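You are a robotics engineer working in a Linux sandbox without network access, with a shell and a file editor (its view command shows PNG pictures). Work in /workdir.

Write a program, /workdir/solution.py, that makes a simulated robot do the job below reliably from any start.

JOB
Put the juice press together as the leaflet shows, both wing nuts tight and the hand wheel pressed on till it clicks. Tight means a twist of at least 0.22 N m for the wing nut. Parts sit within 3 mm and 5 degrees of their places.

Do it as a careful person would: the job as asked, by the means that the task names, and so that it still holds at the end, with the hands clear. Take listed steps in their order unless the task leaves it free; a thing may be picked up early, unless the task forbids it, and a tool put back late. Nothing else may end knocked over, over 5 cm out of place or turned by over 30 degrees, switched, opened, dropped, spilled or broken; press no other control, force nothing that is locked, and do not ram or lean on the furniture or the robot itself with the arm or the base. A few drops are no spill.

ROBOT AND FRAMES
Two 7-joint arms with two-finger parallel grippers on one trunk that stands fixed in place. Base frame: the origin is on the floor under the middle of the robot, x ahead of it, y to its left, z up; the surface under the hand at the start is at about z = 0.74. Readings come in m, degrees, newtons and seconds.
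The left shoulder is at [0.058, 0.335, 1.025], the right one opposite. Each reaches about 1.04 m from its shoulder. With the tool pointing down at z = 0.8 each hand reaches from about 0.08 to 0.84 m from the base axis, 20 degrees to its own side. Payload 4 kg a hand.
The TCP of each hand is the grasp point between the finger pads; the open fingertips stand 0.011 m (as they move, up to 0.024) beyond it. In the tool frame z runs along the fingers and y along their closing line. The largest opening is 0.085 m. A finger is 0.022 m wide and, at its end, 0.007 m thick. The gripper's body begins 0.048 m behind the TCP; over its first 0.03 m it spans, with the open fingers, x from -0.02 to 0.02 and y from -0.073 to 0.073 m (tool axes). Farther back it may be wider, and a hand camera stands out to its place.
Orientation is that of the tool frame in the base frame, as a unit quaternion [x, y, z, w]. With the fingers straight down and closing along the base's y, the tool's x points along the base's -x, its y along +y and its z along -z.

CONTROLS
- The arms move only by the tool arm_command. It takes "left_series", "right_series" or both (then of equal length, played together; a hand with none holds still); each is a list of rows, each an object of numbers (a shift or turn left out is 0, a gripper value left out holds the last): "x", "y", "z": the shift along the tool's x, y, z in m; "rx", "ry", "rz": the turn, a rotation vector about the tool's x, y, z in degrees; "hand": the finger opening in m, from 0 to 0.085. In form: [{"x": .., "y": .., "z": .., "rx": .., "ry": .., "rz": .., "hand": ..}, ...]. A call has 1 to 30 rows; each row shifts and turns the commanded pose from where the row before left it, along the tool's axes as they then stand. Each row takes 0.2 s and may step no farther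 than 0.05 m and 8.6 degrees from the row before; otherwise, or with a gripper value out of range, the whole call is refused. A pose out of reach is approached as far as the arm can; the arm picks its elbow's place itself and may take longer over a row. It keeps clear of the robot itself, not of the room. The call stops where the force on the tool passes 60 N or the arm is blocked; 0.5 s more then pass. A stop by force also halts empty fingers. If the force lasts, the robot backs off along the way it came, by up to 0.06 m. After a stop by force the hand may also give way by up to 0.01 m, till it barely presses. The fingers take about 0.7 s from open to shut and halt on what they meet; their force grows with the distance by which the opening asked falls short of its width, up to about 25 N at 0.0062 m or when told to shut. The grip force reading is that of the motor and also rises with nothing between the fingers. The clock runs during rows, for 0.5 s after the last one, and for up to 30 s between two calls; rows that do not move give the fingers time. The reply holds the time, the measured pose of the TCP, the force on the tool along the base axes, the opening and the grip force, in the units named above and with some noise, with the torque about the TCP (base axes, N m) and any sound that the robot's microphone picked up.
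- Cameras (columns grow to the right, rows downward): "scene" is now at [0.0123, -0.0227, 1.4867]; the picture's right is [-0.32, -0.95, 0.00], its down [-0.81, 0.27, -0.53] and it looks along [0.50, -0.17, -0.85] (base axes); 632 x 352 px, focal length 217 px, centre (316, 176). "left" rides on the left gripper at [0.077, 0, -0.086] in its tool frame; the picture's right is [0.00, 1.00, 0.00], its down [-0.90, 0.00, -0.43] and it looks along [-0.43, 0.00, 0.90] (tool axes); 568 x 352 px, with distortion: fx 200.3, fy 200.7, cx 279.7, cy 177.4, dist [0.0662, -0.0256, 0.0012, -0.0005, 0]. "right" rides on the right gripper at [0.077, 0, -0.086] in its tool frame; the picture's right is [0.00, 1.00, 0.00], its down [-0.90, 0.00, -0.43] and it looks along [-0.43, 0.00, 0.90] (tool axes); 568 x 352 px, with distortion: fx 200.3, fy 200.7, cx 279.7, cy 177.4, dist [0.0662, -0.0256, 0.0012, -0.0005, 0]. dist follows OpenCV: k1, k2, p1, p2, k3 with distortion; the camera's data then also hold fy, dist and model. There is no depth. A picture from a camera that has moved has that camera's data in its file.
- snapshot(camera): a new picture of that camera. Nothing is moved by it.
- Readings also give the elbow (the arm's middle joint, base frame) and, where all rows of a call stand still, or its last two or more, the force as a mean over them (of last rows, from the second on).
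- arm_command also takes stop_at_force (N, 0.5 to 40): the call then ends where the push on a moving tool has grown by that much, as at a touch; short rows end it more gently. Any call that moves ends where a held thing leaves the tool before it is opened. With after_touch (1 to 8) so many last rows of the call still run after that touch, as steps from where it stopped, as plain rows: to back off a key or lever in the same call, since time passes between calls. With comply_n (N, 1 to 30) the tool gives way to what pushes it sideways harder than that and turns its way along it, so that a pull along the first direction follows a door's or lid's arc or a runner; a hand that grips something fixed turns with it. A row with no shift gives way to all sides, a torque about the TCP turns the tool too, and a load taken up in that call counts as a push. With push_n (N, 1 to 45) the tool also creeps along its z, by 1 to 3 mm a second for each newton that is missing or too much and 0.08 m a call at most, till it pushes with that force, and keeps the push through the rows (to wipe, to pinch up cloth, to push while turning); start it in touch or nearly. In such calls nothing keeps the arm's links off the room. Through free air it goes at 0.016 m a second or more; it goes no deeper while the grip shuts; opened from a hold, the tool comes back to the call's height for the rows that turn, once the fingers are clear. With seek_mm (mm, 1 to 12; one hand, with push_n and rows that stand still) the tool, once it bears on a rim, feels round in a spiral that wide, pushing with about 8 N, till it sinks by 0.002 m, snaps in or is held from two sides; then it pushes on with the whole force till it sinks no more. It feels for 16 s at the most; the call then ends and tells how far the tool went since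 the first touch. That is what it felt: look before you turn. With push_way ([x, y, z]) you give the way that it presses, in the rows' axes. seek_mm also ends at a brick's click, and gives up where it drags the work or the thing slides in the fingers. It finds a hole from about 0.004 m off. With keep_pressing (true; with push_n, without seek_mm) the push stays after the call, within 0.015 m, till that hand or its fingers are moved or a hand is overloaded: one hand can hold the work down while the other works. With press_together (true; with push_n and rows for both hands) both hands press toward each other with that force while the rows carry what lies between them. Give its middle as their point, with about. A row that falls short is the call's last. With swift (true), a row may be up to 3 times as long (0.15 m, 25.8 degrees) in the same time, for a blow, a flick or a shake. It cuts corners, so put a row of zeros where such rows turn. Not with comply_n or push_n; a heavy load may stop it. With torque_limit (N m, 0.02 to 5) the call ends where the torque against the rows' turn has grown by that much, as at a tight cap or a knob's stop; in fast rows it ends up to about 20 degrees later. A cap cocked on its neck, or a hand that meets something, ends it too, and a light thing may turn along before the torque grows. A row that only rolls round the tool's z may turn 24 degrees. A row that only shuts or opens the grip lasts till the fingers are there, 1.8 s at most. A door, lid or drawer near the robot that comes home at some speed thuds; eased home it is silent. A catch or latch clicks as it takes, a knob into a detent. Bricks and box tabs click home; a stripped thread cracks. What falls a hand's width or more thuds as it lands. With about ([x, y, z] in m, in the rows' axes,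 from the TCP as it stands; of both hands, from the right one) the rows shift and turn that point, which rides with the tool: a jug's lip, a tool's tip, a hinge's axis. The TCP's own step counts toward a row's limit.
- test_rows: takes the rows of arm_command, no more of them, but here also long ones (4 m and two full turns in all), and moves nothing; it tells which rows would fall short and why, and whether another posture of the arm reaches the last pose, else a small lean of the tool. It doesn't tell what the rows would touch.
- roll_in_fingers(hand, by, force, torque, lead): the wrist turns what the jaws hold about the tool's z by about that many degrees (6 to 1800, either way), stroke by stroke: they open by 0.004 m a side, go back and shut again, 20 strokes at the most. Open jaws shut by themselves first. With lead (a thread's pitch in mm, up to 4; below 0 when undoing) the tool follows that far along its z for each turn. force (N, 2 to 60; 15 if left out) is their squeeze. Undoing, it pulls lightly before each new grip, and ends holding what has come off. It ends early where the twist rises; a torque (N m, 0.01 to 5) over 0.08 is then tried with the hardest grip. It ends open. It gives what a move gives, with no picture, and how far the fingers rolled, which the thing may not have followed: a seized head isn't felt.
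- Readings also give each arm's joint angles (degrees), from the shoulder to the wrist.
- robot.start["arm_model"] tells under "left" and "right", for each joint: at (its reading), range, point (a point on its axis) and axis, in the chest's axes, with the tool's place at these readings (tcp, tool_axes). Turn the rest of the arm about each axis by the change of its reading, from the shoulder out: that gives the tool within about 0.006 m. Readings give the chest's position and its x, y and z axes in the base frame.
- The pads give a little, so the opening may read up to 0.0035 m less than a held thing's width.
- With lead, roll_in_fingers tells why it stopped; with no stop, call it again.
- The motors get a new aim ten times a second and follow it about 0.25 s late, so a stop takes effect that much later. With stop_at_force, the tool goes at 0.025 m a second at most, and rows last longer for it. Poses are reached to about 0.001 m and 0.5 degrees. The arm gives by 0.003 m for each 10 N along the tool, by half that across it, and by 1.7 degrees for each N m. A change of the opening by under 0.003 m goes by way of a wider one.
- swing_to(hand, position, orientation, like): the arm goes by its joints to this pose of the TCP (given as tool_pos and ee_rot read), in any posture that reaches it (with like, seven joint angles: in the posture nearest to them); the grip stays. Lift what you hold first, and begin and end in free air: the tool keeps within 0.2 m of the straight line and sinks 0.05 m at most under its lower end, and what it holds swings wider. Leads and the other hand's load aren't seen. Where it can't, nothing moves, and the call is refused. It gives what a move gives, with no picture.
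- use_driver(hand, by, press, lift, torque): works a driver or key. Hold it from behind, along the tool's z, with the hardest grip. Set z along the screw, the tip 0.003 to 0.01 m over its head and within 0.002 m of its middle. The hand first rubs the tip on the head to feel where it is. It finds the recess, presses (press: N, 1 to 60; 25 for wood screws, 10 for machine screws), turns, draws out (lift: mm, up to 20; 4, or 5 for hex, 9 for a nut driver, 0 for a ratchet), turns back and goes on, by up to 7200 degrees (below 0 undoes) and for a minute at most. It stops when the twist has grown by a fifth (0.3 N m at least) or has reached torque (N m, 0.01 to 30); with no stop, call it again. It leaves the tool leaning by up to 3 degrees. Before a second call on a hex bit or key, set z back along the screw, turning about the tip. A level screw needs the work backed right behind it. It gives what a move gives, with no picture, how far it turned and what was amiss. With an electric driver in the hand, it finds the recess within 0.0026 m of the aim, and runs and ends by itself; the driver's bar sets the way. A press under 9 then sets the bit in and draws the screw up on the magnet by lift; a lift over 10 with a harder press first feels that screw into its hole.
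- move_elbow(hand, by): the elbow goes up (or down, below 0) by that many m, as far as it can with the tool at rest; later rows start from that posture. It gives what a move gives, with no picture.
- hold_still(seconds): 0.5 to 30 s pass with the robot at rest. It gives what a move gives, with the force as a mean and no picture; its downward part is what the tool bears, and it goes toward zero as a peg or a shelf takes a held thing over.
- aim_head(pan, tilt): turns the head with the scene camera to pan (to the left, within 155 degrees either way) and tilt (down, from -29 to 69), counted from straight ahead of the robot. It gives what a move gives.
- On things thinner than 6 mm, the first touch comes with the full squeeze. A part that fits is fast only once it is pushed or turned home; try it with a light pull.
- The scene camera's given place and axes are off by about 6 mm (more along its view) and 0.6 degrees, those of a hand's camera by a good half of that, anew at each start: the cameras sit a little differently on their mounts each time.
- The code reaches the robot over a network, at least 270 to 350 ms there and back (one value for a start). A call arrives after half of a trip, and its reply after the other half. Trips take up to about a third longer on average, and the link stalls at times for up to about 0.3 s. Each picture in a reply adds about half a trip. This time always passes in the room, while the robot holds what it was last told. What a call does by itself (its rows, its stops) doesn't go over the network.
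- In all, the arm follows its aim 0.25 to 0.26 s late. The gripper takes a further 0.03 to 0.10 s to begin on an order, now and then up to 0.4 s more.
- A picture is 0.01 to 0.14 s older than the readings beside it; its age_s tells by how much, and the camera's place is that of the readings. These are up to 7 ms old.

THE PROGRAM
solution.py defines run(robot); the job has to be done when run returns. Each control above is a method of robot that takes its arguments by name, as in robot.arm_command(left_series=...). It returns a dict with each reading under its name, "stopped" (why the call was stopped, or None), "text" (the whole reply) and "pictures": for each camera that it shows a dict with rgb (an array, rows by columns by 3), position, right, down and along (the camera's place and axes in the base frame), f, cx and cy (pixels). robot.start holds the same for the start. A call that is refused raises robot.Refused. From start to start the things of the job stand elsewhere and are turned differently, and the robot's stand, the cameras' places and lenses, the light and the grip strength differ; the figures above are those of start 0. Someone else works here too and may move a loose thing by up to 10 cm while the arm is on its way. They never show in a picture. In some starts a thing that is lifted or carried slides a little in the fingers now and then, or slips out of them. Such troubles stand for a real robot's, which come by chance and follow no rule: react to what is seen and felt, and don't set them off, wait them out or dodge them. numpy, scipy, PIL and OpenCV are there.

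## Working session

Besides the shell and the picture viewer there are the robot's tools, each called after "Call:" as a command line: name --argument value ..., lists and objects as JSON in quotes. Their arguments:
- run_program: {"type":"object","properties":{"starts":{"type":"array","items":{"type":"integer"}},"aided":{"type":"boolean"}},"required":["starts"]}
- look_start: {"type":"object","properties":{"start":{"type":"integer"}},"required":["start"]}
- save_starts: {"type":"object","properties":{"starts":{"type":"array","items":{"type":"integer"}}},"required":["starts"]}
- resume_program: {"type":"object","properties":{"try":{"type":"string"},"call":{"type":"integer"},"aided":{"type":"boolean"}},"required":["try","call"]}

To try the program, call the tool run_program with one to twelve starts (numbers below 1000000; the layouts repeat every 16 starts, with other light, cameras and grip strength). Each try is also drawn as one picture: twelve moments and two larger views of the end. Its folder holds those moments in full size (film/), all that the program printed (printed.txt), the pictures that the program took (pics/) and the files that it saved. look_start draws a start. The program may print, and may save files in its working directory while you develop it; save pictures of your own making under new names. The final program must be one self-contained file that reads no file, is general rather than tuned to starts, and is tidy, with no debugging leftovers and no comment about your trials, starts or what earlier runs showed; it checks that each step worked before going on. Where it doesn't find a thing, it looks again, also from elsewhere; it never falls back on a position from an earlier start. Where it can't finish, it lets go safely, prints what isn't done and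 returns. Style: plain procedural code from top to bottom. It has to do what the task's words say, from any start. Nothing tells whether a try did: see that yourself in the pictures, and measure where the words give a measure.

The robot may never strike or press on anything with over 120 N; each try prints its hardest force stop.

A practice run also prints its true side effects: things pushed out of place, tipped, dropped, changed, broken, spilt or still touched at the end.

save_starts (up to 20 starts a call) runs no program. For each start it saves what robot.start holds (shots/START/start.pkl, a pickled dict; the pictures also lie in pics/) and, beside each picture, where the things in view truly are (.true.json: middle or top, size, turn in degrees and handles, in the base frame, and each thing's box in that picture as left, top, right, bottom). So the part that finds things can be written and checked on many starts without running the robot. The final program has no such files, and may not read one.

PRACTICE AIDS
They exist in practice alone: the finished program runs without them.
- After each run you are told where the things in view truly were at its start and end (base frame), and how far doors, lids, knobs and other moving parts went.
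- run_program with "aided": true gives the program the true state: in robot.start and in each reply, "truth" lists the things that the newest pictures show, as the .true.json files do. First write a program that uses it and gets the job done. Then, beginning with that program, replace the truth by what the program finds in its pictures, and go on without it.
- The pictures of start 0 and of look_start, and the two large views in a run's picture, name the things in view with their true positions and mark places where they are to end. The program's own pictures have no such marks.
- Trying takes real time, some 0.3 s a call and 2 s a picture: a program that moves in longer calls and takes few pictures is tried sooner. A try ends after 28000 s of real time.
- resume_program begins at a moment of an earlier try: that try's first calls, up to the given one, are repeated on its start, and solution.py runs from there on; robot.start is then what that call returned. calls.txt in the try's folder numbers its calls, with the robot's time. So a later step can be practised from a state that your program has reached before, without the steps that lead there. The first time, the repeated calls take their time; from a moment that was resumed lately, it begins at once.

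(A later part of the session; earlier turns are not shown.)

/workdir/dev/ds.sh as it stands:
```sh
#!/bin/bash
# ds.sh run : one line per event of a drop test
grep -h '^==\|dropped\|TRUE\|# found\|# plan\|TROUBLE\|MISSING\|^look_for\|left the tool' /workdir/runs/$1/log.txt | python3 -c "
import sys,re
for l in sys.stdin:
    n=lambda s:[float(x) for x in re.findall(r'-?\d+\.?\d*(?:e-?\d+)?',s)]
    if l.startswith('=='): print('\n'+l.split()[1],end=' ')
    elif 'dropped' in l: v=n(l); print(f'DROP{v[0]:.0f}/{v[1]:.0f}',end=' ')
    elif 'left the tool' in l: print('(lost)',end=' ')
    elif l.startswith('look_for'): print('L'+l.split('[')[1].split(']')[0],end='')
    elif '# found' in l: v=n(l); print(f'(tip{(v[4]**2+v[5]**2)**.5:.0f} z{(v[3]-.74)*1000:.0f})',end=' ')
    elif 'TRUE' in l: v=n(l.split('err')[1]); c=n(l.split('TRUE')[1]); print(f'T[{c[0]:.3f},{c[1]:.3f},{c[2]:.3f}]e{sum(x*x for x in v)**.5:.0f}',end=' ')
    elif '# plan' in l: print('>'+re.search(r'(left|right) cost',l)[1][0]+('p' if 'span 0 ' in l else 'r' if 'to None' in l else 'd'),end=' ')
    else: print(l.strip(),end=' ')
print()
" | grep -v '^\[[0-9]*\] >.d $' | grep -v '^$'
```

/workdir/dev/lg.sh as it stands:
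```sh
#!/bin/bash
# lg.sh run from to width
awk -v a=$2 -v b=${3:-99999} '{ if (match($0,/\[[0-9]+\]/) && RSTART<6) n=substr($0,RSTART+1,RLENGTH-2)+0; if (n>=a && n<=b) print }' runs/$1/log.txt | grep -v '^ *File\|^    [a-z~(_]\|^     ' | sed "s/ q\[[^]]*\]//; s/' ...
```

Call:
run_program --starts '[33,19,22,23,24,41,28,30,31,26,20,5]' --aided true

```text
start 33: the program ran to its end; ended at 795 s after 283 calls; force stops 0; side effects: none; picture: runs/027_start33/film.png
truly, at the start (base frame, m): drain plate middle [0.382, 0.157, 0.755], turned 49.0 degrees; juice strainer middle [0.463, 0.284, 0.757], turned 99.0 degrees; oak stave middle [0.571, 0.238, 0.802], turned -72.0 degrees; oak stave middle [0.583, 0.2, 0.802], turned -72.0 degrees; oak stave middle [0.595, 0.162, 0.802], turned -72.0 degrees; oak stave middle [0.607, 0.124, 0.802], turned -72.0 degrees; oak stave middle [0.62, 0.086, 0.802], turned -72.0 degrees; oak stave middle [0.632, 0.047, 0.802], turned -72.0 degrees; oak stave middle [0.637, 0.259, 0.802], turned -72.0 degrees; oak stave middle [0.65, 0.221, 0.802], turned -72.0 degrees; oak stave middle [0.662, 0.183, 0.802], turned -72.0 degrees; oak stave middle [0.674, 0.145, 0.802], turned -72.0 degrees; oak stave middle [0.686, 0.107, 0.802], turned -72.0 degrees; oak stave middle [0.699, 0.069, 0.802], turned -72.0 degrees; basket hoop middle [0.406, -0.276, 0.749], turned -8.0 degrees; press head middle [0.642, -0.483, 0.798], turned -138.0 degrees
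truly, at the end (base frame, m): drain plate middle [0.52, -0.113, 0.783], turned 29.0 degrees; juice strainer middle [0.463, 0.284, 0.757], turned 99.0 degrees; oak stave middle [0.52, -0.048, 0.818], turned 179.0 degrees; oak stave middle [0.582, 0.2, 0.802], turned -72.0 degrees; oak stave middle [0.594, 0.162, 0.802], turned -73.0 degrees; oak stave middle [0.574, -0.141, 0.818], turned 60.0 degrees; oak stave middle [0.489, -0.164, 0.818], turned -30.0 degrees; oak stave middle [0.551, -0.164, 0.818], turned -150.0 degrees; oak stave middle [0.52, -0.172, 0.818], turned -180.0 degrees; oak stave middle [0.649, 0.221, 0.802], turned -71.0 degrees; oak stave middle [0.661, 0.183, 0.802], turned -73.0 degrees; oak stave middle [0.673, 0.144, 0.802], turned -72.0 degrees; oak stave middle [0.563, -0.089, 0.788], turned -21.0 degrees; oak stave middle [0.466, -0.141, 0.818], turned 120.0 degrees; basket hoop middle [0.406, -0.276, 0.749], turned -8.0 degrees; press head middle [0.642, -0.483, 0.798], turned -138.0 degrees
TROUBLE no hand can get at the stave

start 19: the program ran to its end; ended at 1259 s after 469 calls; force stops 0; side effects: none; picture: runs/027_start19/film.png
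truly, at the start (base frame, m): drain plate middle [0.29, 0.117, 0.755], turned -132.0 degrees; juice strainer middle [0.451, 0.253, 0.757], turned -177.0 degrees; oak stave middle [0.576, 0.127, 0.802], turned -95.0 degrees; oak stave middle [0.573, 0.087, 0.802], turned -95.0 degrees; oak stave middle [0.57, 0.047, 0.802], turned -95.0 degrees; oak stave middle [0.567, 0.008, 0.802], turned -95.0 degrees; oak stave middle [0.563, -0.032, 0.802], turned -95.0 degrees; oak stave middle [0.56, -0.072, 0.802], turned -95.0 degrees; oak stave middle [0.646, 0.122, 0.802], turned -95.0 degrees; oak stave middle [0.643, 0.082, 0.802], turned -95.0 degrees; oak stave middle [0.64, 0.042, 0.802], turned -95.0 degrees; oak stave middle [0.636, 0.002, 0.802], turned -95.0 degrees; oak stave middle [0.633, -0.038, 0.802], turned -95.0 degrees; oak stave middle [0.63, -0.078, 0.802], turned -95.0 degrees; basket hoop middle [0.35, -0.36, 0.749], turned -87.0 degrees; press head middle [0.565, -0.476, 0.798], turned 66.0 degrees
truly, at the end (base frame, m): drain plate middle [0.471, -0.208, 0.783], turned 168.0 degrees; juice strainer middle [0.451, 0.253, 0.757], turned -177.0 degrees; oak stave middle [0.58, 0.128, 0.802], turned -95.0 degrees; oak stave middle [0.597, 0.034, 0.757], turned 169.0 degrees; oak stave middle [0.501, -0.263, 0.818], turned -150.0 degrees; oak stave middle [0.439, -0.263, 0.818], turned 150.0 degrees; oak stave middle [0.524, -0.241, 0.818], turned -120.0 degrees; oak stave middle [0.47, -0.272, 0.818], turned 0.0 degrees; oak stave middle [0.65, 0.121, 0.802], turned -95.0 degrees; oak stave middle [0.524, -0.179, 0.818], turned 120.0 degrees; oak stave middle [0.408, -0.21, 0.818], turned -90.0 degrees; oak stave middle [0.532, -0.21, 0.818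], turned -90.0 degrees; oak stave middle [0.417, -0.241, 0.818], turned -60.0 degrees; oak stave middle [0.47, -0.148, 0.818], turned 0.0 degrees; basket hoop middle [0.35, -0.36, 0.749], turned -87.0 degrees; press head middle [0.565, -0.476, 0.798], turned 66.0 degrees

start 22: the program ran to its end; ended at 1364 s after 485 calls; force stops 0; side effects: none; picture: runs/027_start22/film.png
truly, at the start (base frame, m): drain plate middle [0.62, 0.213, 0.755], turned -165.0 degrees; juice strainer middle [0.453, 0.129, 0.757], turned -174.0 degrees; oak stave middle [0.564, 0.037, 0.802], turned -83.0 degrees; oak stave middle [0.568, -0.002, 0.802], turned -83.0 degrees; oak stave middle [0.573, -0.042, 0.802], turned -83.0 degrees; oak stave middle [0.578, -0.082, 0.802], turned -83.0 degrees; oak stave middle [0.583, -0.122, 0.802], turned -83.0 degrees; oak stave middle [0.587, -0.161, 0.802], turned -83.0 degrees; oak stave middle [0.633, 0.046, 0.802], turned -83.0 degrees; oak stave middle [0.638, 0.006, 0.802], turned -83.0 degrees; oak stave middle [0.643, -0.034, 0.802], turned -83.0 degrees; oak stave middle [0.647, -0.074, 0.802], turned -83.0 degrees; oak stave middle [0.652, -0.113, 0.802], turned -83.0 degrees; oak stave middle [0.657, -0.153, 0.802], turned -83.0 degrees; basket hoop middle [0.389, -0.413, 0.749], turned -162.0 degrees; press head middle [0.491, -0.642, 0.798], turned 8.0 degrees
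truly, at the end (base frame, m): drain plate middle [0.521, -0.26, 0.783], turned 165.0 degrees; juice strainer middle [0.453, 0.129, 0.757], turned -174.0 degrees; oak stave middle [0.551, -0.313, 0.818], turned -150.0 degrees; oak stave middle [0.489, -0.313, 0.818], turned 150.0 degrees; oak stave middle [0.573, -0.291, 0.818], turned -120.0 degrees; oak stave middle [0.582, -0.26, 0.818], turned 90.0 degrees; oak stave middle [0.586, -0.121, 0.802], turned -84.0 degrees; oak stave middle [0.52, -0.322, 0.818], turned 0.0 degrees; oak stave middle [0.466, -0.229, 0.818], turned -120.0 degrees; oak stave middle [0.548, -0.082, 0.766], turned -55.0 degrees; oak stave middle [0.467, -0.29, 0.818], turned -60.0 degrees; oak stave middle [0.458, -0.26, 0.818], turned 90.0 degrees; oak stave middle [0.573, -0.229, 0.818], turned -60.0 degrees; oak stave middle [0.52, -0.197, 0.818], turned 0.0 degrees; basket hoop middle [0.389, -0.413, 0.749], turned -162.0 degrees; press head middle [0.491, -0.642, 0.798], turned 8.0 degrees

start 23: the program ran to its end; ended at 1349 s after 486 calls; force stops 0; side effects: none; picture: runs/027_start23/film.png
truly, at the start (base frame, m): drain plate middle [0.329, 0.086, 0.755], turned 97.0 degrees; juice strainer middle [0.346, -0.102, 0.757], turned 177.0 degrees; oak stave middle [0.446, 0.168, 0.802], turned -90.0 degrees; oak stave middle [0.446, 0.128, 0.802], turned -90.0 degrees; oak stave middle [0.446, 0.088, 0.802], turned -90.0 degrees; oak stave middle [0.446, 0.048, 0.802], turned -90.0 degrees; oak stave middle [0.446, 0.008, 0.802], turned -90.0 degrees; oak stave middle [0.445, -0.032, 0.802], turned -90.0 degrees; oak stave middle [0.516, 0.168, 0.802], turned -90.0 degrees; oak stave middle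 [0.516, 0.128, 0.802], turned -90.0 degrees; oak stave middle [0.516, 0.088, 0.802], turned -90.0 degrees; oak stave middle [0.516, 0.048, 0.802], turned -90.0 degrees; oak stave middle [0.516, 0.008, 0.802], turned -90.0 degrees; oak stave middle [0.515, -0.032, 0.802], turned -90.0 degrees; basket hoop middle [0.375, -0.383, 0.749], turned -43.0 degrees; press head middle [0.565, -0.614, 0.798], turned 0.0 degrees
truly, at the end (base frame, m): drain plate middle [0.472, -0.209, 0.783], turned 52.0 degrees; juice strainer middle [0.346, -0.102, 0.757], turned 177.0 degrees; oak stave middle [0.501, -0.264, 0.818], turned -150.0 degrees; oak stave middle [0.439, -0.264, 0.818], turned -30.0 degrees; oak stave middle [0.524, -0.242, 0.818], turned -120.0 degrees; oak stave middle [0.476, 0.059, 0.802], turned -54.0 degrees; oak stave middle [0.499, 0.027, 0.802], turned -54.0 degrees; oak stave middle [0.523, -0.005, 0.802], turned -54.0 degrees; oak stave middle [0.47, -0.148, 0.818], turned -180.0 degrees; oak stave middle [0.416, -0.241, 0.818], turned -60.0 degrees; oak stave middle [0.519, 0.041, 0.757], turned -150.0 degrees; oak stave middle [0.532, -0.21, 0.818], turned -90.0 degrees; oak stave middle [0.556, 0.068, 0.802], turned -54.0 degrees; oak stave middle [0.47, -0.272, 0.818], turned 0.0 degrees; basket hoop middle [0.375, -0.383, 0.749], turned -43.0 degrees; press head middle [0.565, -0.614, 0.798], turned 0.0 degrees

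start 24: the program ran to its end; ended at 1157 s after 410 calls; force stops 0; side effects: none; picture: runs/027_start24/film.png
truly, at the start (base frame, m): drain plate middle [0.328, -0.13, 0.755], turned 36.0 degrees; juice strainer middle [0.369, 0.114, 0.757], turned 19.0 degrees; oak stave middle [0.444, 0.19, 0.802], turned -89.0 degrees; oak stave middle [0.445, 0.15, 0.802], turned -89.0 degrees; oak stave middle [0.445, 0.11, 0.802], turned -89.0 degrees; oak stave middle [0.446, 0.07, 0.802], turned -89.0 degrees; oak stave middle [0.447, 0.03, 0.802], turned -89.0 degrees; oak stave middle [0.448, -0.01, 0.802], turned -89.0 degrees; oak stave middle [0.514, 0.191, 0.802], turned -89.0 degrees; oak stave middle [0.515, 0.151, 0.802], turned -89.0 degrees; oak stave middle [0.515, 0.111, 0.802], turned -89.0 degrees; oak stave middle [0.516, 0.071, 0.802], turned -89.0 degrees; oak stave middle [0.517, 0.031, 0.802], turned -89.0 degrees; oak stave middle [0.518, -0.009, 0.802], turned -89.0 degrees; basket hoop middle [0.321, -0.505, 0.749], turned 81.0 degrees; press head middle [0.582, -0.501, 0.798], turned 84.0 degrees
truly, at the end (base frame, m): drain plate middle [0.47, -0.21, 0.783], turned 7.0 degrees; juice strainer middle [0.355, 0.117, 0.757], turned 23.0 degrees; oak stave middle [0.499, -0.261, 0.818], turned -150.0 degrees; oak stave middle [0.439, -0.264, 0.818], turned 150.0 degrees; oak stave middle [0.524, -0.241, 0.818], turned -120.0 degrees; oak stave middle [0.491, -0.048, 0.755], turned -145.0 degrees; oak stave middle [0.437, 0.023, 0.802], turned -84.0 degrees; oak stave middle [0.441, -0.017, 0.802], turned -85.0 degrees; oak stave middle [0.47, -0.148, 0.818], turned -180.0 degrees; oak stave middle [0.416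, -0.24, 0.818], turned -60.0 degrees; oak stave middle [0.532, -0.21, 0.818], turned -90.0 degrees; oak stave middle [0.408, -0.21, 0.818], turned -90.0 degrees; oak stave middle [0.351, -0.099, 0.79], turned 0.0 degrees; oak stave middle [0.47, -0.272, 0.818], turned 0.0 degrees; basket hoop middle [0.321, -0.505, 0.749], turned 81.0 degrees; press head middle [0.582, -0.501, 0.798], turned 84.0 degrees

start 41: the program ran to its end; ended at 1265 s after 457 calls; force stops 0; side effects: none; picture: runs/027_start41/film.png
truly, at the start (base frame, m): drain plate middle [0.352, 0.107, 0.755], turned 139.0 degrees; juice strainer middle [0.491, 0.323, 0.757], turned 164.0 degrees; oak stave middle [0.489, 0.245, 0.802], turned -87.0 degrees; oak stave middle [0.491, 0.205, 0.802], turned -87.0 degrees; oak stave middle [0.494, 0.165, 0.802], turned -87.0 degrees; oak stave middle [0.496, 0.125, 0.802], turned -87.0 degrees; oak stave middle [0.498, 0.085, 0.802], turned -87.0 degrees; oak stave middle [0.5, 0.045, 0.802], turned -87.0 degrees; oak stave middle [0.559, 0.249, 0.802], turned -87.0 degrees; oak stave middle [0.561, 0.209, 0.802], turned -87.0 degrees; oak stave middle [0.563, 0.169, 0.802], turned -87.0 degrees; oak stave middle [0.566, 0.129, 0.802], turned -87.0 degrees; oak stave middle [0.568, 0.089, 0.802], turned -87.0 degrees; oak stave middle [0.57, 0.049, 0.802], turned -87.0 degrees; basket hoop middle [0.367, -0.394, 0.749], turned -94.0 degrees; press head middle [0.561, -0.526, 0.798], turned -80.0 degrees
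truly, at the end (base frame, m): drain plate middle [0.52, -0.159, 0.783], turned 94.0 degrees; juice strainer middle [0.491, 0.323, 0.757], turned 164.0 degrees; oak stave middle [0.52, -0.098, 0.818], turned -180.0 degrees; oak stave middle [0.491, 0.205, 0.802], turned -87.0 degrees; oak stave middle [0.551, -0.213, 0.818], turned -150.0 degrees; oak stave middle [0.487, -0.217, 0.818], turned 150.0 degrees; oak stave middle [0.577, -0.193, 0.818], turned -120.0 degrees; oak stave middle [0.52, -0.225, 0.818], turned -180.0 degrees; oak stave middle [0.559, 0.248, 0.802], turned -87.0 degrees; oak stave middle [0.561, 0.208, 0.802], turned -87.0 degrees; oak stave middle [0.563, 0.168, 0.802], turned -87.0 degrees; oak stave middle [0.565, 0.128, 0.802], turned -87.0 degrees; oak stave middle [0.467, -0.191, 0.818], turned -60.0 degrees; oak stave middle [0.582, -0.16, 0.818], turned 90.0 degrees; basket hoop middle [0.367, -0.394, 0.749], turned -94.0 degrees; press head middle [0.561, -0.526, 0.798], turned -80.0 degrees

start 28: the program ran to its end; ended at 789 s after 284 calls; force stops 0; side effects: none; picture: runs/027_start28/film.png
truly, at the start (base frame, m): drain plate middle [0.287, 0.222, 0.755], turned -117.0 degrees; juice strainer middle [0.292, -0.121, 0.757], turned 13.0 degrees; oak stave middle [0.44, 0.184, 0.802], turned -102.0 degrees; oak stave middle [0.431, 0.145, 0.802], turned -102.0 degrees; oak stave middle [0.423, 0.106, 0.802], turned -102.0 degrees; oak stave middle [0.414, 0.067, 0.802], turned -102.0 degrees; oak stave middle [0.406, 0.028, 0.802], turned -102.0 degrees; oak stave middle [0.397, -0.011, 0.802], turned -102.0 degrees; oak stave middle [0.508, 0.17, 0.802], turned -102.0 degrees; oak stave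 middle [0.5, 0.13, 0.802], turned -102.0 degrees; oak stave middle [0.491, 0.091, 0.802], turned -102.0 degrees; oak stave middle [0.483, 0.052, 0.802], turned -102.0 degrees; oak stave middle [0.474, 0.013, 0.802], turned -102.0 degrees; oak stave middle [0.466, -0.026, 0.802], turned -102.0 degrees; basket hoop middle [0.305, -0.366, 0.749], turned -126.0 degrees; press head middle [0.508, -0.525, 0.798], turned -95.0 degrees
truly, at the end (base frame, m): drain plate middle [0.472, -0.208, 0.783], turned -178.0 degrees; juice strainer middle [0.292, -0.121, 0.757], turned 13.0 degrees; oak stave middle [0.501, -0.264, 0.818], turned -150.0 degrees; oak stave middle [0.439, -0.263, 0.818], turned 150.0 degrees; oak stave middle [0.524, -0.24, 0.818], turned -120.0 degrees; oak stave middle [0.417, -0.241, 0.818], turned -60.0 degrees; oak stave middle [0.524, -0.178, 0.818], turned 120.0 degrees; oak stave middle [0.408, -0.209, 0.818], turned -90.0 degrees; oak stave middle [0.508, 0.169, 0.802], turned -103.0 degrees; oak stave middle [0.532, -0.21, 0.818], turned -90.0 degrees; oak stave middle [0.491, 0.091, 0.802], turned -103.0 degrees; oak stave middle [0.601, 0.048, 0.79], turned 143.0 degrees; oak stave middle [0.47, -0.272, 0.818], turned 0.0 degrees; oak stave middle [0.47, -0.148, 0.818], turned 0.0 degrees; basket hoop middle [0.305, -0.366, 0.749], turned -126.0 degrees; press head middle [0.508, -0.525, 0.798], turned -95.0 degrees
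TROUBLE it found no way there; nothing moved
                 orientation=Rotation.from_matrix(axes(pose)).as_quat().tolist())
                                   ^^^^^^^^^^^^^^^^^^^^^^^^^^^^^^^^^^^^^^^^^^^^^^^^^^^^^^^^^^^^^^^^
  File "solution.py", line 1607, in call
    r=getattr(s.r,name)(**kw); s.n+=1
           ~~~~~~~~~~~~^^
Refused: it found no way there; nothing moved

start 30: the program ran to its end; ended at 1223 s after 433 calls; force stops 0; side effects: none; picture: runs/027_start30/film.png
truly, at the start (base frame, m): drain plate middle [0.359, 0.036, 0.755], turned -79.0 degrees; juice strainer middle [0.318, -0.172, 0.757], turned -175.0 degrees; oak stave middle [0.462, 0.239, 0.802], turned -87.0 degrees; oak stave middle [0.464, 0.199, 0.802], turned -87.0 degrees; oak stave middle [0.467, 0.159, 0.802], turned -87.0 degrees; oak stave middle [0.469, 0.119, 0.802], turned -87.0 degrees; oak stave middle [0.471, 0.079, 0.802], turned -87.0 degrees; oak stave middle [0.473, 0.039, 0.802], turned -87.0 degrees; oak stave middle [0.532, 0.243, 0.802], turned -87.0 degrees; oak stave middle [0.534, 0.203, 0.802], turned -87.0 degrees; oak stave middle [0.537, 0.163, 0.802], turned -87.0 degrees; oak stave middle [0.539, 0.123, 0.802], turned -87.0 degrees; oak stave middle [0.541, 0.083, 0.802], turned -87.0 degrees; oak stave middle [0.543, 0.043, 0.802], turned -87.0 degrees; basket hoop middle [0.371, -0.429, 0.749], turned 123.0 degrees; press head middle [0.597, -0.364, 0.798], turned -83.0 degrees
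truly, at the end (base frame, m): drain plate middle [0.472, -0.211, 0.783], turned -123.0 degrees; juice strainer middle [0.318, -0.172, 0.757], turned -175.0 degrees; oak stave middle [0.469, 0.237, 0.802], turned -85.0 degrees; oak stave middle [0.416, -0.179, 0.818], turned -120.0 degrees; oak stave middle [0.503, -0.266, 0.818], turned -150.0 degrees; oak stave middle [0.439, -0.264, 0.818], turned 150.0 degrees; oak stave middle [0.523, -0.243, 0.818], turned -120.0 degrees; oak stave middle [0.416, -0.241, 0.818], turned -60.0 degrees; oak stave middle [0.47, -0.148, 0.818], turned -180.0 degrees; oak stave middle [0.526, -0.184, 0.822], turned 120.0 degrees; oak stave middle [0.551, 0.164, 0.802], turned -85.0 degrees; oak stave middle [0.532, -0.214, 0.819], turned 90.0 degrees; oak stave middle [0.408, -0.21, 0.818], turned 90.0 degrees; oak stave middle [0.47, -0.272, 0.818], turned 0.0 degrees; basket hoop middle [0.371, -0.429, 0.749], turned 123.0 degrees; press head middle [0.597, -0.364, 0.798], turned -83.0 degrees

start 31: the program ran to its end; ended at 1334 s after 468 calls; force stops 0; side effects: none; picture: runs/027_start31/film.png
truly, at the start (base frame, m): drain plate middle [0.34, 0.135, 0.755], turned -122.0 degrees; juice strainer middle [0.353, -0.197, 0.757], turned -64.0 degrees; oak stave middle [0.477, 0.182, 0.802], turned -58.0 degrees; oak stave middle [0.498, 0.148, 0.802], turned -58.0 degrees; oak stave middle [0.52, 0.114, 0.802], turned -58.0 degrees; oak stave middle [0.541, 0.08, 0.802], turned -58.0 degrees; oak stave middle [0.562, 0.046, 0.802], turned -58.0 degrees; oak stave middle [0.583, 0.012, 0.802], turned -58.0 degrees; oak stave middle [0.537, 0.219, 0.802], turned -58.0 degrees; oak stave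 middle [0.558, 0.185, 0.802], turned -58.0 degrees; oak stave middle [0.579, 0.151, 0.802], turned -58.0 degrees; oak stave middle [0.6, 0.117, 0.802], turned -58.0 degrees; oak stave middle [0.621, 0.083, 0.802], turned -58.0 degrees; oak stave middle [0.643, 0.049, 0.802], turned -58.0 degrees; basket hoop middle [0.351, -0.36, 0.749], turned 161.0 degrees; press head middle [0.656, -0.527, 0.798], turned 142.0 degrees
truly, at the end (base frame, m): drain plate middle [0.471, -0.162, 0.783], turned -149.0 degrees; juice strainer middle [0.353, -0.197, 0.757], turned -64.0 degrees; oak stave middle [0.524, -0.191, 0.818], turned -120.0 degrees; oak stave middle [0.501, -0.214, 0.818], turned -150.0 degrees; oak stave middle [0.532, -0.16, 0.818], turned 90.0 degrees; oak stave middle [0.408, -0.16, 0.818], turned 90.0 degrees; oak stave middle [0.417, -0.191, 0.818], turned -60.0 degrees; oak stave middle [0.439, -0.213, 0.818], turned -30.0 degrees; oak stave middle [0.47, -0.222, 0.818], turned -180.0 degrees; oak stave middle [0.47, -0.095, 0.818], turned 180.0 degrees; oak stave middle [0.579, 0.151, 0.802], turned -58.0 degrees; oak stave middle [0.6, 0.117, 0.802], turned -58.0 degrees; oak stave middle [0.621, 0.083, 0.802], turned -58.0 degrees; oak stave middle [0.642, 0.049, 0.802], turned -58.0 degrees; basket hoop middle [0.351, -0.36, 0.749], turned 161.0 degrees; press head middle [0.656, -0.527, 0.798], turned 142.0 degrees

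start 26: the program ran to its end; ended at 1307 s after 451 calls; force stops 0; side effects: none; picture: runs/027_start26/film.png
truly, at the start (base frame, m): drain plate middle [0.41, 0.078, 0.755], turned 168.0 degrees; juice strainer middle [0.547, 0.245, 0.757], turned -12.0 degrees; oak stave middle [0.573, 0.124, 0.802], turned -77.0 degrees; oak stave middle [0.582, 0.085, 0.802], turned -77.0 degrees; oak stave middle [0.591, 0.046, 0.802], turned -77.0 degrees; oak stave middle [0.6, 0.007, 0.802], turned -77.0 degrees; oak stave middle [0.609, -0.032, 0.802], turned -77.0 degrees; oak stave middle [0.618, -0.071, 0.802], turned -77.0 degrees; oak stave middle [0.641, 0.139, 0.802], turned -77.0 degrees; oak stave middle [0.65, 0.101, 0.802], turned -77.0 degrees; oak stave middle [0.659, 0.062, 0.802], turned -77.0 degrees; oak stave middle [0.668, 0.023, 0.802], turned -77.0 degrees; oak stave middle [0.677, -0.016, 0.802], turned -77.0 degrees; oak stave middle [0.686, -0.055, 0.802], turned -77.0 degrees; basket hoop middle [0.438, -0.352, 0.749], turned -4.0 degrees; press head middle [0.662, -0.302, 0.798], turned 66.0 degrees
truly, at the end (base frame, m): drain plate middle [0.57, -0.208, 0.783], turned 133.0 degrees; juice strainer middle [0.547, 0.245, 0.757], turned -12.0 degrees; oak stave middle [0.554, 0.061, 0.765], turned -82.0 degrees; oak stave middle [0.623, -0.241, 0.818], turned -120.0 degrees; oak stave middle [0.601, -0.264, 0.818], turned 30.0 degrees; oak stave middle [0.539, -0.263, 0.818], turned 150.0 degrees; oak stave middle [0.593, -0.096, 0.787], turned -37.0 degrees; oak stave middle [0.57, -0.272, 0.818], turned 0.0 degrees; oak stave middle [0.641, 0.14, 0.802], turned -77.0 degrees; oak stave middle [0.65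, 0.101, 0.802], turned -77.0 degrees; oak stave middle [0.508, -0.21, 0.818], turned 90.0 degrees; oak stave middle [0.632, -0.21, 0.818], turned 90.0 degrees; oak stave middle [0.516, -0.241, 0.818], turned -60.0 degrees; oak stave middle [0.57, -0.152, 0.818], turned 0.0 degrees; basket hoop middle [0.438, -0.352, 0.749], turned -4.0 degrees; press head middle [0.662, -0.302, 0.798], turned 66.0 degrees

start 20: the program ran to its end; ended at 1274 s after 444 calls; force stops 0; side effects: none; picture: runs/027_start20/film.png
truly, at the start (base frame, m): drain plate middle [0.407, 0.215, 0.755], turned 27.0 degrees; juice strainer middle [0.444, -0.144, 0.757], turned 153.0 degrees; oak stave middle [0.525, 0.183, 0.802], turned -82.0 degrees; oak stave middle [0.531, 0.143, 0.802], turned -82.0 degrees; oak stave middle [0.537, 0.103, 0.802], turned -82.0 degrees; oak stave middle [0.543, 0.064, 0.802], turned -82.0 degrees; oak stave middle [0.548, 0.024, 0.802], turned -82.0 degrees; oak stave middle [0.554, -0.015, 0.802], turned -82.0 degrees; oak stave middle [0.594, 0.193, 0.802], turned -82.0 degrees; oak stave middle [0.6, 0.153, 0.802], turned -82.0 degrees; oak stave middle [0.606, 0.114, 0.802], turned -82.0 degrees; oak stave middle [0.612, 0.074, 0.802], turned -82.0 degrees; oak stave middle [0.618, 0.035, 0.802], turned -82.0 degrees; oak stave middle [0.624, -0.005, 0.802], turned -82.0 degrees; basket hoop middle [0.578, -0.643, 0.749], turned 116.0 degrees; press head middle [0.647, -0.342, 0.798], turned -63.0 degrees
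truly, at the end (base frame, m): drain plate middle [0.572, -0.212, 0.783], turned -17.0 degrees; juice strainer middle [0.444, -0.144, 0.757], turned 153.0 degrees; oak stave middle [0.509, -0.21, 0.818], turned -90.0 degrees; oak stave middle [0.517, -0.241, 0.818], turned -60.0 degrees; oak stave middle [0.601, -0.264, 0.818], turned -150.0 degrees; oak stave middle [0.539, -0.264, 0.818], turned 150.0 degrees; oak stave middle [0.624, -0.24, 0.818], turned -120.0 degrees; oak stave middle [0.571, -0.272, 0.818], turned 0.0 degrees; oak stave middle [0.596, 0.193, 0.802], turned -82.0 degrees; oak stave middle [0.602, 0.154, 0.802], turned -82.0 degrees; oak stave middle [0.624, -0.178, 0.818], turned -60.0 degrees; oak stave middle [0.588, 0.055, 0.757], turned -167.0 degrees; oak stave middle [0.632, -0.21, 0.818], turned -90.0 degrees; oak stave middle [0.57, -0.148, 0.818], turned 0.0 degrees; basket hoop middle [0.578, -0.643, 0.749], turned 116.0 degrees; press head middle [0.7, -0.499, 0.798], turned -63.0 degrees

start 5: the program ran to its end; ended at 1998 s after 620 calls; force stops 0; side effects: none; picture: runs/027_start5/film.png
truly, at the start (base frame, m): drain plate middle [0.514, 0.016, 0.755], turned -146.0 degrees; juice strainer middle [0.408, -0.151, 0.757], turned 47.0 degrees; oak stave middle [0.654, 0.087, 0.802], turned -96.0 degrees; oak stave middle [0.65, 0.047, 0.802], turned -96.0 degrees; oak stave middle [0.645, 0.008, 0.802], turned -96.0 degrees; oak stave middle [0.641, -0.032, 0.802], turned -96.0 degrees; oak stave middle [0.636, -0.072, 0.802], turned -96.0 degrees; oak stave middle [0.632, -0.112, 0.802], turned -96.0 degrees; oak stave middle [0.724, 0.079, 0.802], turned -96.0 degrees; oak stave middle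 [0.719, 0.04, 0.802], turned -96.0 degrees; oak stave middle [0.715, 0.0, 0.802], turned -96.0 degrees; oak stave middle [0.71, -0.04, 0.802], turned -96.0 degrees; oak stave middle [0.706, -0.08, 0.802], turned -96.0 degrees; oak stave middle [0.701, -0.119, 0.802], turned -96.0 degrees; basket hoop middle [0.418, -0.484, 0.749], turned 102.0 degrees; press head middle [0.62, -0.561, 0.798], turned -70.0 degrees
truly, at the end (base frame, m): drain plate middle [0.569, -0.257, 0.783], turned -178.0 degrees; juice strainer middle [0.408, -0.151, 0.757], turned 47.0 degrees; oak stave middle [0.656, 0.087, 0.802], turned -97.0 degrees; oak stave middle [0.7, -0.348, 0.79], turned 180.0 degrees; oak stave middle [0.539, -0.313, 0.818], turned -30.0 degrees; oak stave middle [0.618, -0.283, 0.789], turned -89.0 degrees; oak stave middle [0.601, -0.314, 0.818], turned -150.0 degrees; oak stave middle [0.57, -0.322, 0.818], turned 0.0 degrees; oak stave middle [0.726, 0.079, 0.802], turned -96.0 degrees; oak stave middle [0.721, 0.04, 0.802], turned -96.0 degrees; oak stave middle [0.717, 0.0, 0.802], turned -96.0 degrees; oak stave middle [0.712, -0.04, 0.802], turned -96.0 degrees; oak stave middle [0.708, -0.08, 0.802], turned -98.0 degrees; oak stave middle [0.57, -0.198, 0.818], turned 0.0 degrees; basket hoop middle [0.418, -0.484, 0.749], turned 102.0 degrees; press head middle [0.62, -0.561, 0.798], turned -70.0 degrees
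 play(hand, rows[first:first + 30], **options):
       ~~~~^^^^^^^^^^^^^^^^^^^^^^^^^^^^^^^^^^^^^^^^^
  File "solution.py", line 120, in play
    now.reply = now.robot.arm_command(**{hand + '_series': rows}, **options)
                ~~~~~~~~~~~~~~~~~~~~~^^^^^^^^^^^^^^^^^^^^^^^^^^^^^^^^^^^^^^^
  File "solution.py", line 1606, in call
    if s.count>globals().get('CAP',850): raise SystemError('call cap')
                                         ^^^^^^^^^^^^^^^^^^^^^^^^^^^^^
SystemError: call cap
```

```bash
cd /workdir; for s in 33 19 22 23 24 41 28 30 31 26 20 5; do echo "--- $s"; dev/ds.sh 027_start$s | grep 'DROP\|L[0-9]' | sed 's/(tip0 z0) T\[[0-9.,-]*0.790\]e[01] />up /g' | cut -c1-520; done
```

```text
--- 33
[53] >ld DROP2/14 L61(tip84 z9) T[0.711,0.014,0.752]e2 >rp L93(tip90 z5) T[0.682,-0.032,0.745]e1 >rr L119(tip0 z0) T[0.700,-0.050,0.790]e2 >rd 
[145] >rd DROP0/20 L154(tip0 z12) T[0.607,0.123,0.802]e1 >rd 
[191] >ld DROP10/15 L202(tip90 z48) T[0.453,-0.103,0.789]e1 >lr L230>up >ld 
[260] >ld DROP9/12 L267(tip81 z43) T[0.563,-0.089,0.788]e3 TROUBLE no hand can get at the stave 
--- 19
[69] >rd DROP9/12 L76(tip90 z5) T[0.603,-0.265,0.745]e1 >rr L111>up >rd 
[143] >rd DROP1/16 L150(tip90 z17) T[0.595,0.034,0.757]e1 T[0.648,0.081,0.802]e84 >rd 
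[205] >rd DROP9/12 L213(tip76 z41) T[0.648,0.081,0.802]e262 T[0.508,-0.141,0.793]e2 >rr L254(tip0 z0) T[0.648,0.081,0.802]e201 T[0.448,0.103,0.790]e1 >rd 
[285] >ld DROP6/16 L293(tip80 z11) T[0.648,0.081,0.802]e220 T[0.573,-0.122,0.760]e1 >rr L327(tip0 z0) T[0.648,0.081,0.802]e213 T[0.449,0.002,0.790]e1 >ld 
[363] >ld DROP2/14 L378(tip77 z23) T[0.588,0.081,0.774]e0 >rr L433>up >rd 
--- 22
[76] >rd DROP0/14 L83(tip0 z12) T[0.642,-0.034,0.802]e1 >rd 
[109] >rd DROP8/10 L116(tip90 z5) T[0.701,-0.308,0.745]e0 >rr L156(tip90 z5) T[0.751,-0.517,0.745]e2 >rr L195>up >rd 
[223] >rd DROP3/13 L230(tip55 z25) T[0.637,0.012,0.803]e57 T[0.641,-0.045,0.795]e2 >lr L266>up >rd 
[296] >rd DROP23/25 L303(tip90 z5) T[0.677,-0.290,0.745]e1 >rr L342(tip90 z5) T[0.723,-0.589,0.745]e1 >rr L380(tip0 z0) T[0.701,-0.600,0.790]e2 >rd 
[412] >rd DROP7/14 L419(tip66 z9) T[0.586,-0.121,0.802]e65 T[0.548,-0.082,0.766]e4 >rd 
--- 23
[28] >ld DROP2/19 L36(tip0 z12) T[0.516,0.168,0.802]e1 >ld 
[71] >rd DROP16/18 L80(tip90 z5) T[0.513,-0.333,0.745]e1 >rr L121>up >rd 
[150] >rd DROP6/20 L157(tip90 z5) T[0.331,0.005,0.745]e1 >lr L196>up >rd 
[222] >rd DROP0/15 L229(tip0 z12) T[0.442,0.088,0.802]e2 >rd 
[260] >rd L272(tip0 z12) T[0.470,0.055,0.802]e101 T[0.495,0.021,0.802]e136 T[0.518,-0.009,0.802]e170 T[0.475,0.157,0.802]e1 T[0.504,0.128,0.802]e40 T[0.527,0.096,0.802]e79 T[0.551,0.065,0.802]e118 >ld DROP2/17 L303(tip80 z8) T[0.470,0.055,0.802]e168 T[0.494,0.023,0.802]e207 T[0.518,-0.009,0.802]e246 T[0.390,0.196,0.754]e3 T[0.503,0.128,0.802]e140 T[0.527,0.096,0.802]e176 T[0.550,0.065,0.802]e212 >rr L341(tip0 z0) T[0.470,0.055,0.802]e297 T[0.494,0.023,0.802]e330 T[0.518,-0.009,0.802]e364 T[0.468,0.353,0.790]e1 T[0.
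[374] >rd DROP7/16 L385(tip90 z17) T[0.473,0.057,0.802]e65 T[0.496,0.025,0.802]e51 T[0.520,-0.007,0.802]e64 T[0.516,0.039,0.757]e1 T[0.529,0.098,0.802]e76 T[0.553,0.066,0.802]e64 >rd L454(tip9 z11) T[0.473,0.057,0.802]e2 T[0.496,0.025,0.802]e39 T[0.520,-0.007,0.802]e79 T[0.529,0.098,0.802]e70 T[0.553,0.066,0.802]e81 >rd 
--- 24
[40] >rd DROP1/19 L49(tip0 z12) T[0.443,0.190,0.802]e1 >rd 
[87] >rd DROP1/22 L94(tip0 z12) T[0.443,0.150,0.802]e1 >rd 
[123] >rd DROP0/16 L130(tip8 z11) T[0.439,0.109,0.802]e2 >rr L159>up T[0.496,0.153,0.802]e158 T[0.509,0.114,0.802]e185 T[0.514,0.034,0.802]e236 >rd 
[186] >rd DROP4/17 L199(tip62 z7) T[0.410,0.098,0.769]e3 T[0.513,0.034,0.802]e127 >rr L247>up T[0.512,0.030,0.802]e154 >ld 
[278] >rd DROP7/14 L286(tip80 z9) T[0.490,-0.048,0.755]e3 T[0.511,0.030,0.802]e94 >rd 
[321] >ld DROP6/13 L336(tip90 z5) T[0.377,-0.072,0.745]e1 >lr L375>up >ld 
--- 41
[15] >rd DROP2/14 L25(tip90 z5) T[0.445,-0.009,0.745]e0 >lr L62>up >rd 
[90] >ld DROP0/21 L101(tip0 z12) T[0.489,0.245,0.802]e1 >ld 
[128] >rd DROP12/17 L137(tip82 z42) T[0.502,-0.188,0.786]e3 >lr L173>up >rd 
[203] >rd DROP1/22 L210(tip0 z10) T[0.495,0.126,0.802]e2 >rd 
[244] >rd DROP0/15 L251(tip0 z12) T[0.498,0.085,0.802]e0 >rd 
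[291] >rd DROP2/15 L298(tip73 z6) T[0.612,0.107,0.761]e1 >lr (lost) L329(tip90 z5) T[0.640,0.109,0.745]e1 >lr L353>up >ld 
[382] >rd DROP9/11 L391(tip90 z45) T[0.487,-0.217,0.818]e72 T[0.577,-0.193,0.818]e60 T[0.531,-0.171,0.786]e1 >rr L426(tip0 z0) T[0.487,-0.217,0.818]e272 T[0.577,-0.193,0.818]e207 T[0.649,-0.001,0.790]e0 >rd 
--- 28
[94] >rd DROP4/16 L101>up >ld >rd 
[154] >ld DROP0/12 L163(tip0 z12) T[0.397,-0.011,0.802]e1 >ld 
[194] >rd DROP0/23 L203(tip0 z12) T[0.405,0.028,0.802]e1 >rd 
[235] >ld DROP5/13 L243(tip86 z9) T[0.505,-0.072,0.754]e2 >rr L278T[0.505,-0.072,0.754]e2 TROUBLE it found no way there; nothing moved 
--- 30
[95] >rd DROP5/15 L102(tip90 z5) T[0.596,-0.042,0.745]e1 >lr L138>up >rd 
[166] >ld DROP5/14 L176(tip90 z5) T[0.384,-0.015,0.745]e0 >rr L210>up >rd 
[245] >rd DROP8/26 L252(tip23 z17) T[0.526,0.165,0.799]e30 T[0.535,0.208,0.803]e34 T[0.543,0.163,0.802]e19 >ld 
[311] >lr L318(tip90 z5) T[0.525,-0.051,0.745]e1 T[0.526,-0.184,0.822]e154 T[0.551,0.164,0.802]e224 >rr DROP6/22 L374(tip90 z5) T[0.582,-0.019,0.745]e1 T[0.526,-0.184,0.822]e190 T[0.551,0.164,0.802]e195 >lr L402>up T[0.526,-0.184,0.822]e156 T[0.551,0.164,0.802]e221 >ld 
--- 31
[37] >rd DROP10/18 L45(tip90 z5) T[0.634,-0.040,0.745]e1 >rr L80>up >rd 
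[108] >ld DROP9/13 L117(tip96 z55) T[0.476,-0.181,0.792]e2 >lr L144>up >rd 
[176] >rd DROP5/15 L183>up >rd 
[225] >ld DROP9/13 L234(tip90 z5) T[0.413,-0.007,0.745]e0 >lr L277>up >rd 
[307] >rd DROP10/14 L314(tip82 z42) T[0.477,-0.125,0.786]e3 >rr L355>up >rd 
[390] >ld DROP7/14 L400(tip90 z5) T[0.380,-0.041,0.745]e1 >lr L442>up >ld 
--- 26
[43] >rd DROP11/15 L50(tip96 z49) T[0.558,-0.231,0.785]e2 >lr L86>up >rd 
[113] >rd DROP16/22 L120(tip80 z38) T[0.529,-0.272,0.788]e1 >rr L148(tip90 z6) T[0.575,-0.541,0.745]e2 >rr L178>up >rd 
[211] >rd DROP2/11 L218(tip79 z36) T[0.593,-0.096,0.787]e2 T[0.570,-0.152,0.818]e69 >rd 
[255] >rd DROP5/25 L262(tip65 z6) T[0.555,0.061,0.765]e3 T[0.570,-0.152,0.818]e220 >ld 
[298] >rd DROP15/28 L308(tip90 z5) T[0.523,-0.036,0.745]e0 T[0.570,-0.152,0.818]e145 >lr L348(tip0 z0) T[0.451,0.099,0.790]e2 T[0.570,-0.152,0.818]e281 >rd 
[374] >ld DROP10/15 L382(tip90 z5) T[0.544,-0.021,0.745]e0 T[0.570,-0.152,0.818]e152 >lr L420>up T[0.570,-0.152,0.818]e281 >rd 
--- 20
[113] >rd DROP3/12 L120(tip90 z24) T[0.574,0.051,0.764]e1 >lr L187>up >ld >rd 
[228] >rd DROP2/18 L237(tip90 z5) T[0.454,0.144,0.745]e1 >rr L277>up >rd (lost) L302(tip90 z5) T[0.461,0.074,0.745]e1 >lr L342>up >rd 
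[370] >rd DROP9/26 L378(tip90 z16) T[0.587,0.055,0.757]e1 >rd 
--- 5
[39] >rd DROP1/14 L47# MISSING [ 0.6417 -0.0324 83.5568  0.752   0.      0.    ] T[0.637,-0.046,0.809]e16 T[0.637,-0.078,0.803]e46 >rd 
[106] >rd DROP10/20 L114(tip65 z3) T[0.706,-0.258,0.765]e1 T[0.628,-0.288,0.816]e99 >rr L150(tip65 z3) T[0.706,-0.258,0.765]e2 T[0.628,-0.287,0.816]e99 >rr L177>up T[0.628,-0.287,0.816]e101 >rd 
[208] >rd DROP12/16 L216(tip90 z12) T[0.697,-0.181,0.752]e1 T[0.628,-0.287,0.816]e142 >rr L255>up T[0.628,-0.287,0.816]e100 >rd L287>up T[0.605,-0.284,0.795]e115 >rd L319>up T[0.608,-0.290,0.794]e109 >rd L352>up T[0.610,-0.291,0.794]e107 >rd L386>up T[0.620,-0.291,0.789]e98 >rd L417>up T[0.620,-0.289,0.789]e97 >rd L449>up T[0.620,-0.290,0.789]e98 >rd L481>up T[0.618,-0.288,0.789]e102 >rd L515>up T[0.623,-0.283,0.789]e103 >rd L547>up T[0.620,-0.285,0.789]e101 >rd L578>up T[0.621,-0.282,0.789]e102 >rd L610T[0.700,-0.
```

```bash
cd /workdir; dev/lg.sh 027_start23 229 273 190 | grep -v ' pic \|view>' | grep -v 'go>travel.*w8[45]' | cut -c1-200; echo; dev/lg.sh 027_start28 262 290 220 | grep -v ' pic \|view>' | tail -22
```

```text
 [229] t632.6 travel>set_finge r 456.5 55.2 970.9 y267.6 l-0.2 s-0.0 F[0.2,-0.1,-0.2] w0.1 
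 # dropped at row 0 of 15 [ 0.4453 0.0851 0.9041 269.8381 -0.243 ]
look_for stave [229] t633 [0.4559 0.0551 0.76 ]
 # find_fallen ('stave', 0.67, array([ 0.4402, 0.0871, 123.3809, 0.752 , 0. , 0. ]), array([0.4402, 0.0871, 0.802 ]))
 # found [ 0.4402 0.0871 123.3809 0.752 0. 0. ]
 # TRUE [0.442, 0.088, 0.802] [0.024, 0.01, 0.1] -90.0 err [-1.8 -0.9 0. ]
 # plan stave right cost 0.40 span 0.01 from [ 0.4402 0.0871 123.3809 0.752 0. 0. ] to [ 0.5239 -0.2418 59.9892 0.768 0. 0. ] pick [ 0.4402 0.0871 0.8515 303.3809 0. ] put [ 0.5239 -0.2418 0
 [247] t691.3 go>swing l 300.3 500.2 1120.2 y210.0 l0.1 s-0.0 F[0.3,-0.2,-0.8] w85.2 
 [249] t698.1 go>travel r 440.6 88.6 881.2 y303.1 l-0.1 s-0.2 F[0.2,-1.3,-0.2] w21.8 
 [250] t699.2 pick_up>reach_dow r 441.5 87.7 881.4 y303.0 l-0.1 s-0.2 F[-0.1,0.3,0.9] w21.8 {sf: 5} 
 [251] t701.2 g>lower r 440.9 87.7 851.0 y303.1 l-0.1 s-0.2 F[0.0,0.5,-0.1] w21.8 {sf: 4} 
 # lower gap -0.5 off [0.2 0.5]
 [252] t702.4 pick_up>set_finge r 441.2 88.0 851.1 y303.0 l-0.2 s-0.1 F[0.6,0.4,0.1] w10.0 
 [253] t703.4 move_part>pick_up r 440.3 87.9 870.8 y303.1 l-0.2 s-0.3 F[0.2,0.1,-1.4] w10.0 
 [254] t707.5 go>travel r 525.1 -241.9 979.9 y239.9 l0.3 s0.1 F[0.0,0.0,0.3] w10.0 
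 [255] t712.0 lower>centre r 525.2 -240.6 885.6 y240.0 l0.2 s0.1 F[0.1,-0.2,-0.7] w10.0 {sf: 5} 
 [256] t713.5 g>lower r 525.8 -240.1 882.2 y239.9 l0.4 s0.2 F[-0.9,-0.5,0.4] w10.0 {sf: 10} row 1: TOUCH 
 # lower gap 15.1 off [0.9 0.3]
 [257] t719.8 g>feel_in r 526.3 -237.8 866.7 y240.0 l-1.3 s-0.4 F[-0.7,0.3,0.4] w10.0 {'push_n': 8, 'seek_mm': 3} row 3: SANK 
 # feel_in gap -0.4 off [1.9 5.6]
 [258] t720.9 <genexpr>>seat r 525.9 -239.4 867.0 y240.2 l-2.0 s-0.5 F[1.6,4.2,-0.3] w10.0 {sf: 6} 
 [259] t722.0 let_go>set_finge r 524.9 -241.6 866.6 y240.0 l-1.3 s-0.4 F[-0.6,-0.1,-0.2] w22.1 
 [260] t723.1 move_part>let_go r 525.3 -240.4 904.8 y240.1 l-1.3 s-0.4 F[-0.1,-0.2,-0.2] w22.1 
== [260] t723 stave [-0.054 -0.031]
 # plan stave right cost 0.55 span 0.01 from [ 0.5164 0.1269 89.7593 0.752 0. 0. ] to [ 0.4165 -0.2418 -60.0108 0.768 0. 0. ] pick [ 0.5164 0.1269 0.8515 269.7593 0. ] put [ 0.4165 -0.2418 0
 [261] t727.1 go>travel r 517.4 126.7 880.2 y269.4 l0.3 s-0.3 F[-0.3,-0.1,0.9] w22.1 
 [262] t728.1 pick_up>reach_dow r 517.4 126.5 880.2 y269.9 l0.6 s0.1 F[0.1,0.3,-1.1] w22.1 {sf: 5} 
 [263] t729.1 lower>centre r 517.5 126.4 882.3 y269.9 l0.6 s0.1 F[-0.4,0.8,0.5] w22.1 {sf: 5} 
 [264] t730.6 g>lower r 517.1 127.3 876.0 y269.8 l0.3 s0.0 F[-0.1,0.1,0.1] w22.1 {sf: 4} row 1: TOUCH 
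 # lower gap 24.5 off [0.1 0.3]
 [265] t731.6 pick_up>reach_dow r 516.8 126.8 882.1 y269.8 l0.3 s0.0 F[-0.2,-0.3,0.7] w22.1 
 [266] t732.6 lower>centre r 519.1 127.0 883.0 y269.8 l0.3 s0.0 F[-0.1,-0.4,0.7] w22.1 {sf: 5} 
 [267] t734.2 g>lower r 520.7 127.7 876.0 y269.8 l0.3 s0.0 F[0.5,0.2,1.5] w22.1 {sf: 4} row 1: TOUCH 
 # lower gap 24.5 off [0.7 0.7]
 [268] t735.2 pick_up>reach_dow r 518.6 126.7 881.9 y269.9 l0.4 s0.1 F[0.3,0.3,1.1] w22.1 
 [269] t736.3 lower>centre r 514.9 127.1 882.0 y269.9 l0.4 s-0.1 F[-0.8,0.3,-0.2] w22.1 {sf: 5} 
 [270] t737.8 g>lower r 515.5 127.4 875.8 y269.9 l0.4 s-0.1 F[0.5,0.3,0.1] w22.1 {sf: 4} row 1: TOUCH 
 # lower gap 24.3 off [1.5 0.4]
 [271] t738.9 pick_up>reach_dow r 515.2 126.9 881.4 y269.9 l0.4 s-0.1 F[-0.8,-0.5,0.1] w22.1 
 [272] t739.9 pick_up>reach_dow r 514.5 126.4 910.8 y269.9 l0.4 s-0.1 F[-0.7,0.4,-0.9] w22.1 
look_for stave [272] t740 [0.5164 0.1269 0.802 ]

 [268] t758.2 go>travel r 530.2 -76.6 886.6 y171.9 l15.1 s-0.2 F[-0.6,-0.4,-0.3] w35.0 
 [269] t759.4 go>travel r 529.2 -75.0 799.6 y172.1 l15.2 s-0.2 F[-0.3,0.9,-0.3] w35.0 
 [270] t760.4 pick_up>reach_dow r 529.3 -76.3 798.4 y172.0 l15.1 s-0.2 F[-0.3,-0.5,0.3] w35.0 {sf: 5} 
 [271] t762.5 g>lower r 529.8 -76.4 768.1 y172.0 l15.1 s-0.2 F[0.6,0.3,0.9] w35.0 {sf: 4} 
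 # lower gap 0.3 off [0.3 0.3]
 [272] t763.8 pick_up>set_finge r 530.1 -75.4 768.5 y172.0 l15.0 s-0.2 F[0.8,0.1,1.5] w25.4 
 [273] t764.9 move_part>pick_up r 528.7 -75.7 787.5 y172.0 l15.1 s-0.2 F[-0.2,-1.1,-0.2] w25.4 
 [274] t771.4 go>travel r 602.2 33.4 838.0 y269.8 l-79.2 s0.2 F[0.0,0.4,0.7] w25.4 
 [275] t772.4 lower>centre r 601.2 31.6 832.3 y269.7 l-79.1 s0.1 F[0.4,0.3,0.6] w25.4 {sf: 5} 
 [276] t774.4 g>lower r 600.7 32.4 814.1 y269.7 l-79.1 s0.1 F[0.2,0.0,1.7] w25.4 {sf: 3} row 1: TOUCH 
 # lower gap 1.0 off [-0.7 -0.7]
 [277] t775.6 let_go>set_finge r 600.9 32.2 812.9 y269.7 l-79.1 s0.1 F[-0.8,0.3,-0.1] w35.7 
 [278] t776.9 put_aside>let_go r 602.0 32.6 868.6 y269.7 l-78.9 s0.1 F[-0.4,0.4,-0.4] w35.7 
look_for stave [278] t777 [0.5995 0.0492 0.7914]
 [279] t784.4 go>travel r 301.2 -552.8 1117.1 y150.5 l0.1 s-0.4 F[0.3,0.2,0.1] w84.9 
 [280] t785.6 go>travel r 301.0 -550.7 1118.4 y150.1 l-0.1 s0.1 F[-0.1,-0.2,0.3] w84.9 
 # TRUE [0.505, -0.072, 0.754] [0.024, 0.01, 0.1] 82.0 err [ 0.4 -0.7 -1.5]
TROUBLE it found no way there; nothing moved
 [281] t787.2 go>travel r 301.2 -551.0 1118.1 y150.0 l-0.1 s-0.0 F[0.6,0.1,-0.7] w84.9 
 [282] t788.4 go>travel r 301.2 -550.8 1119.0 y150.0 l-0.0 s0.1 F[-0.6,-0.3,-1.2] w84.9 
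Refused: it found no way there; nothing moved
```

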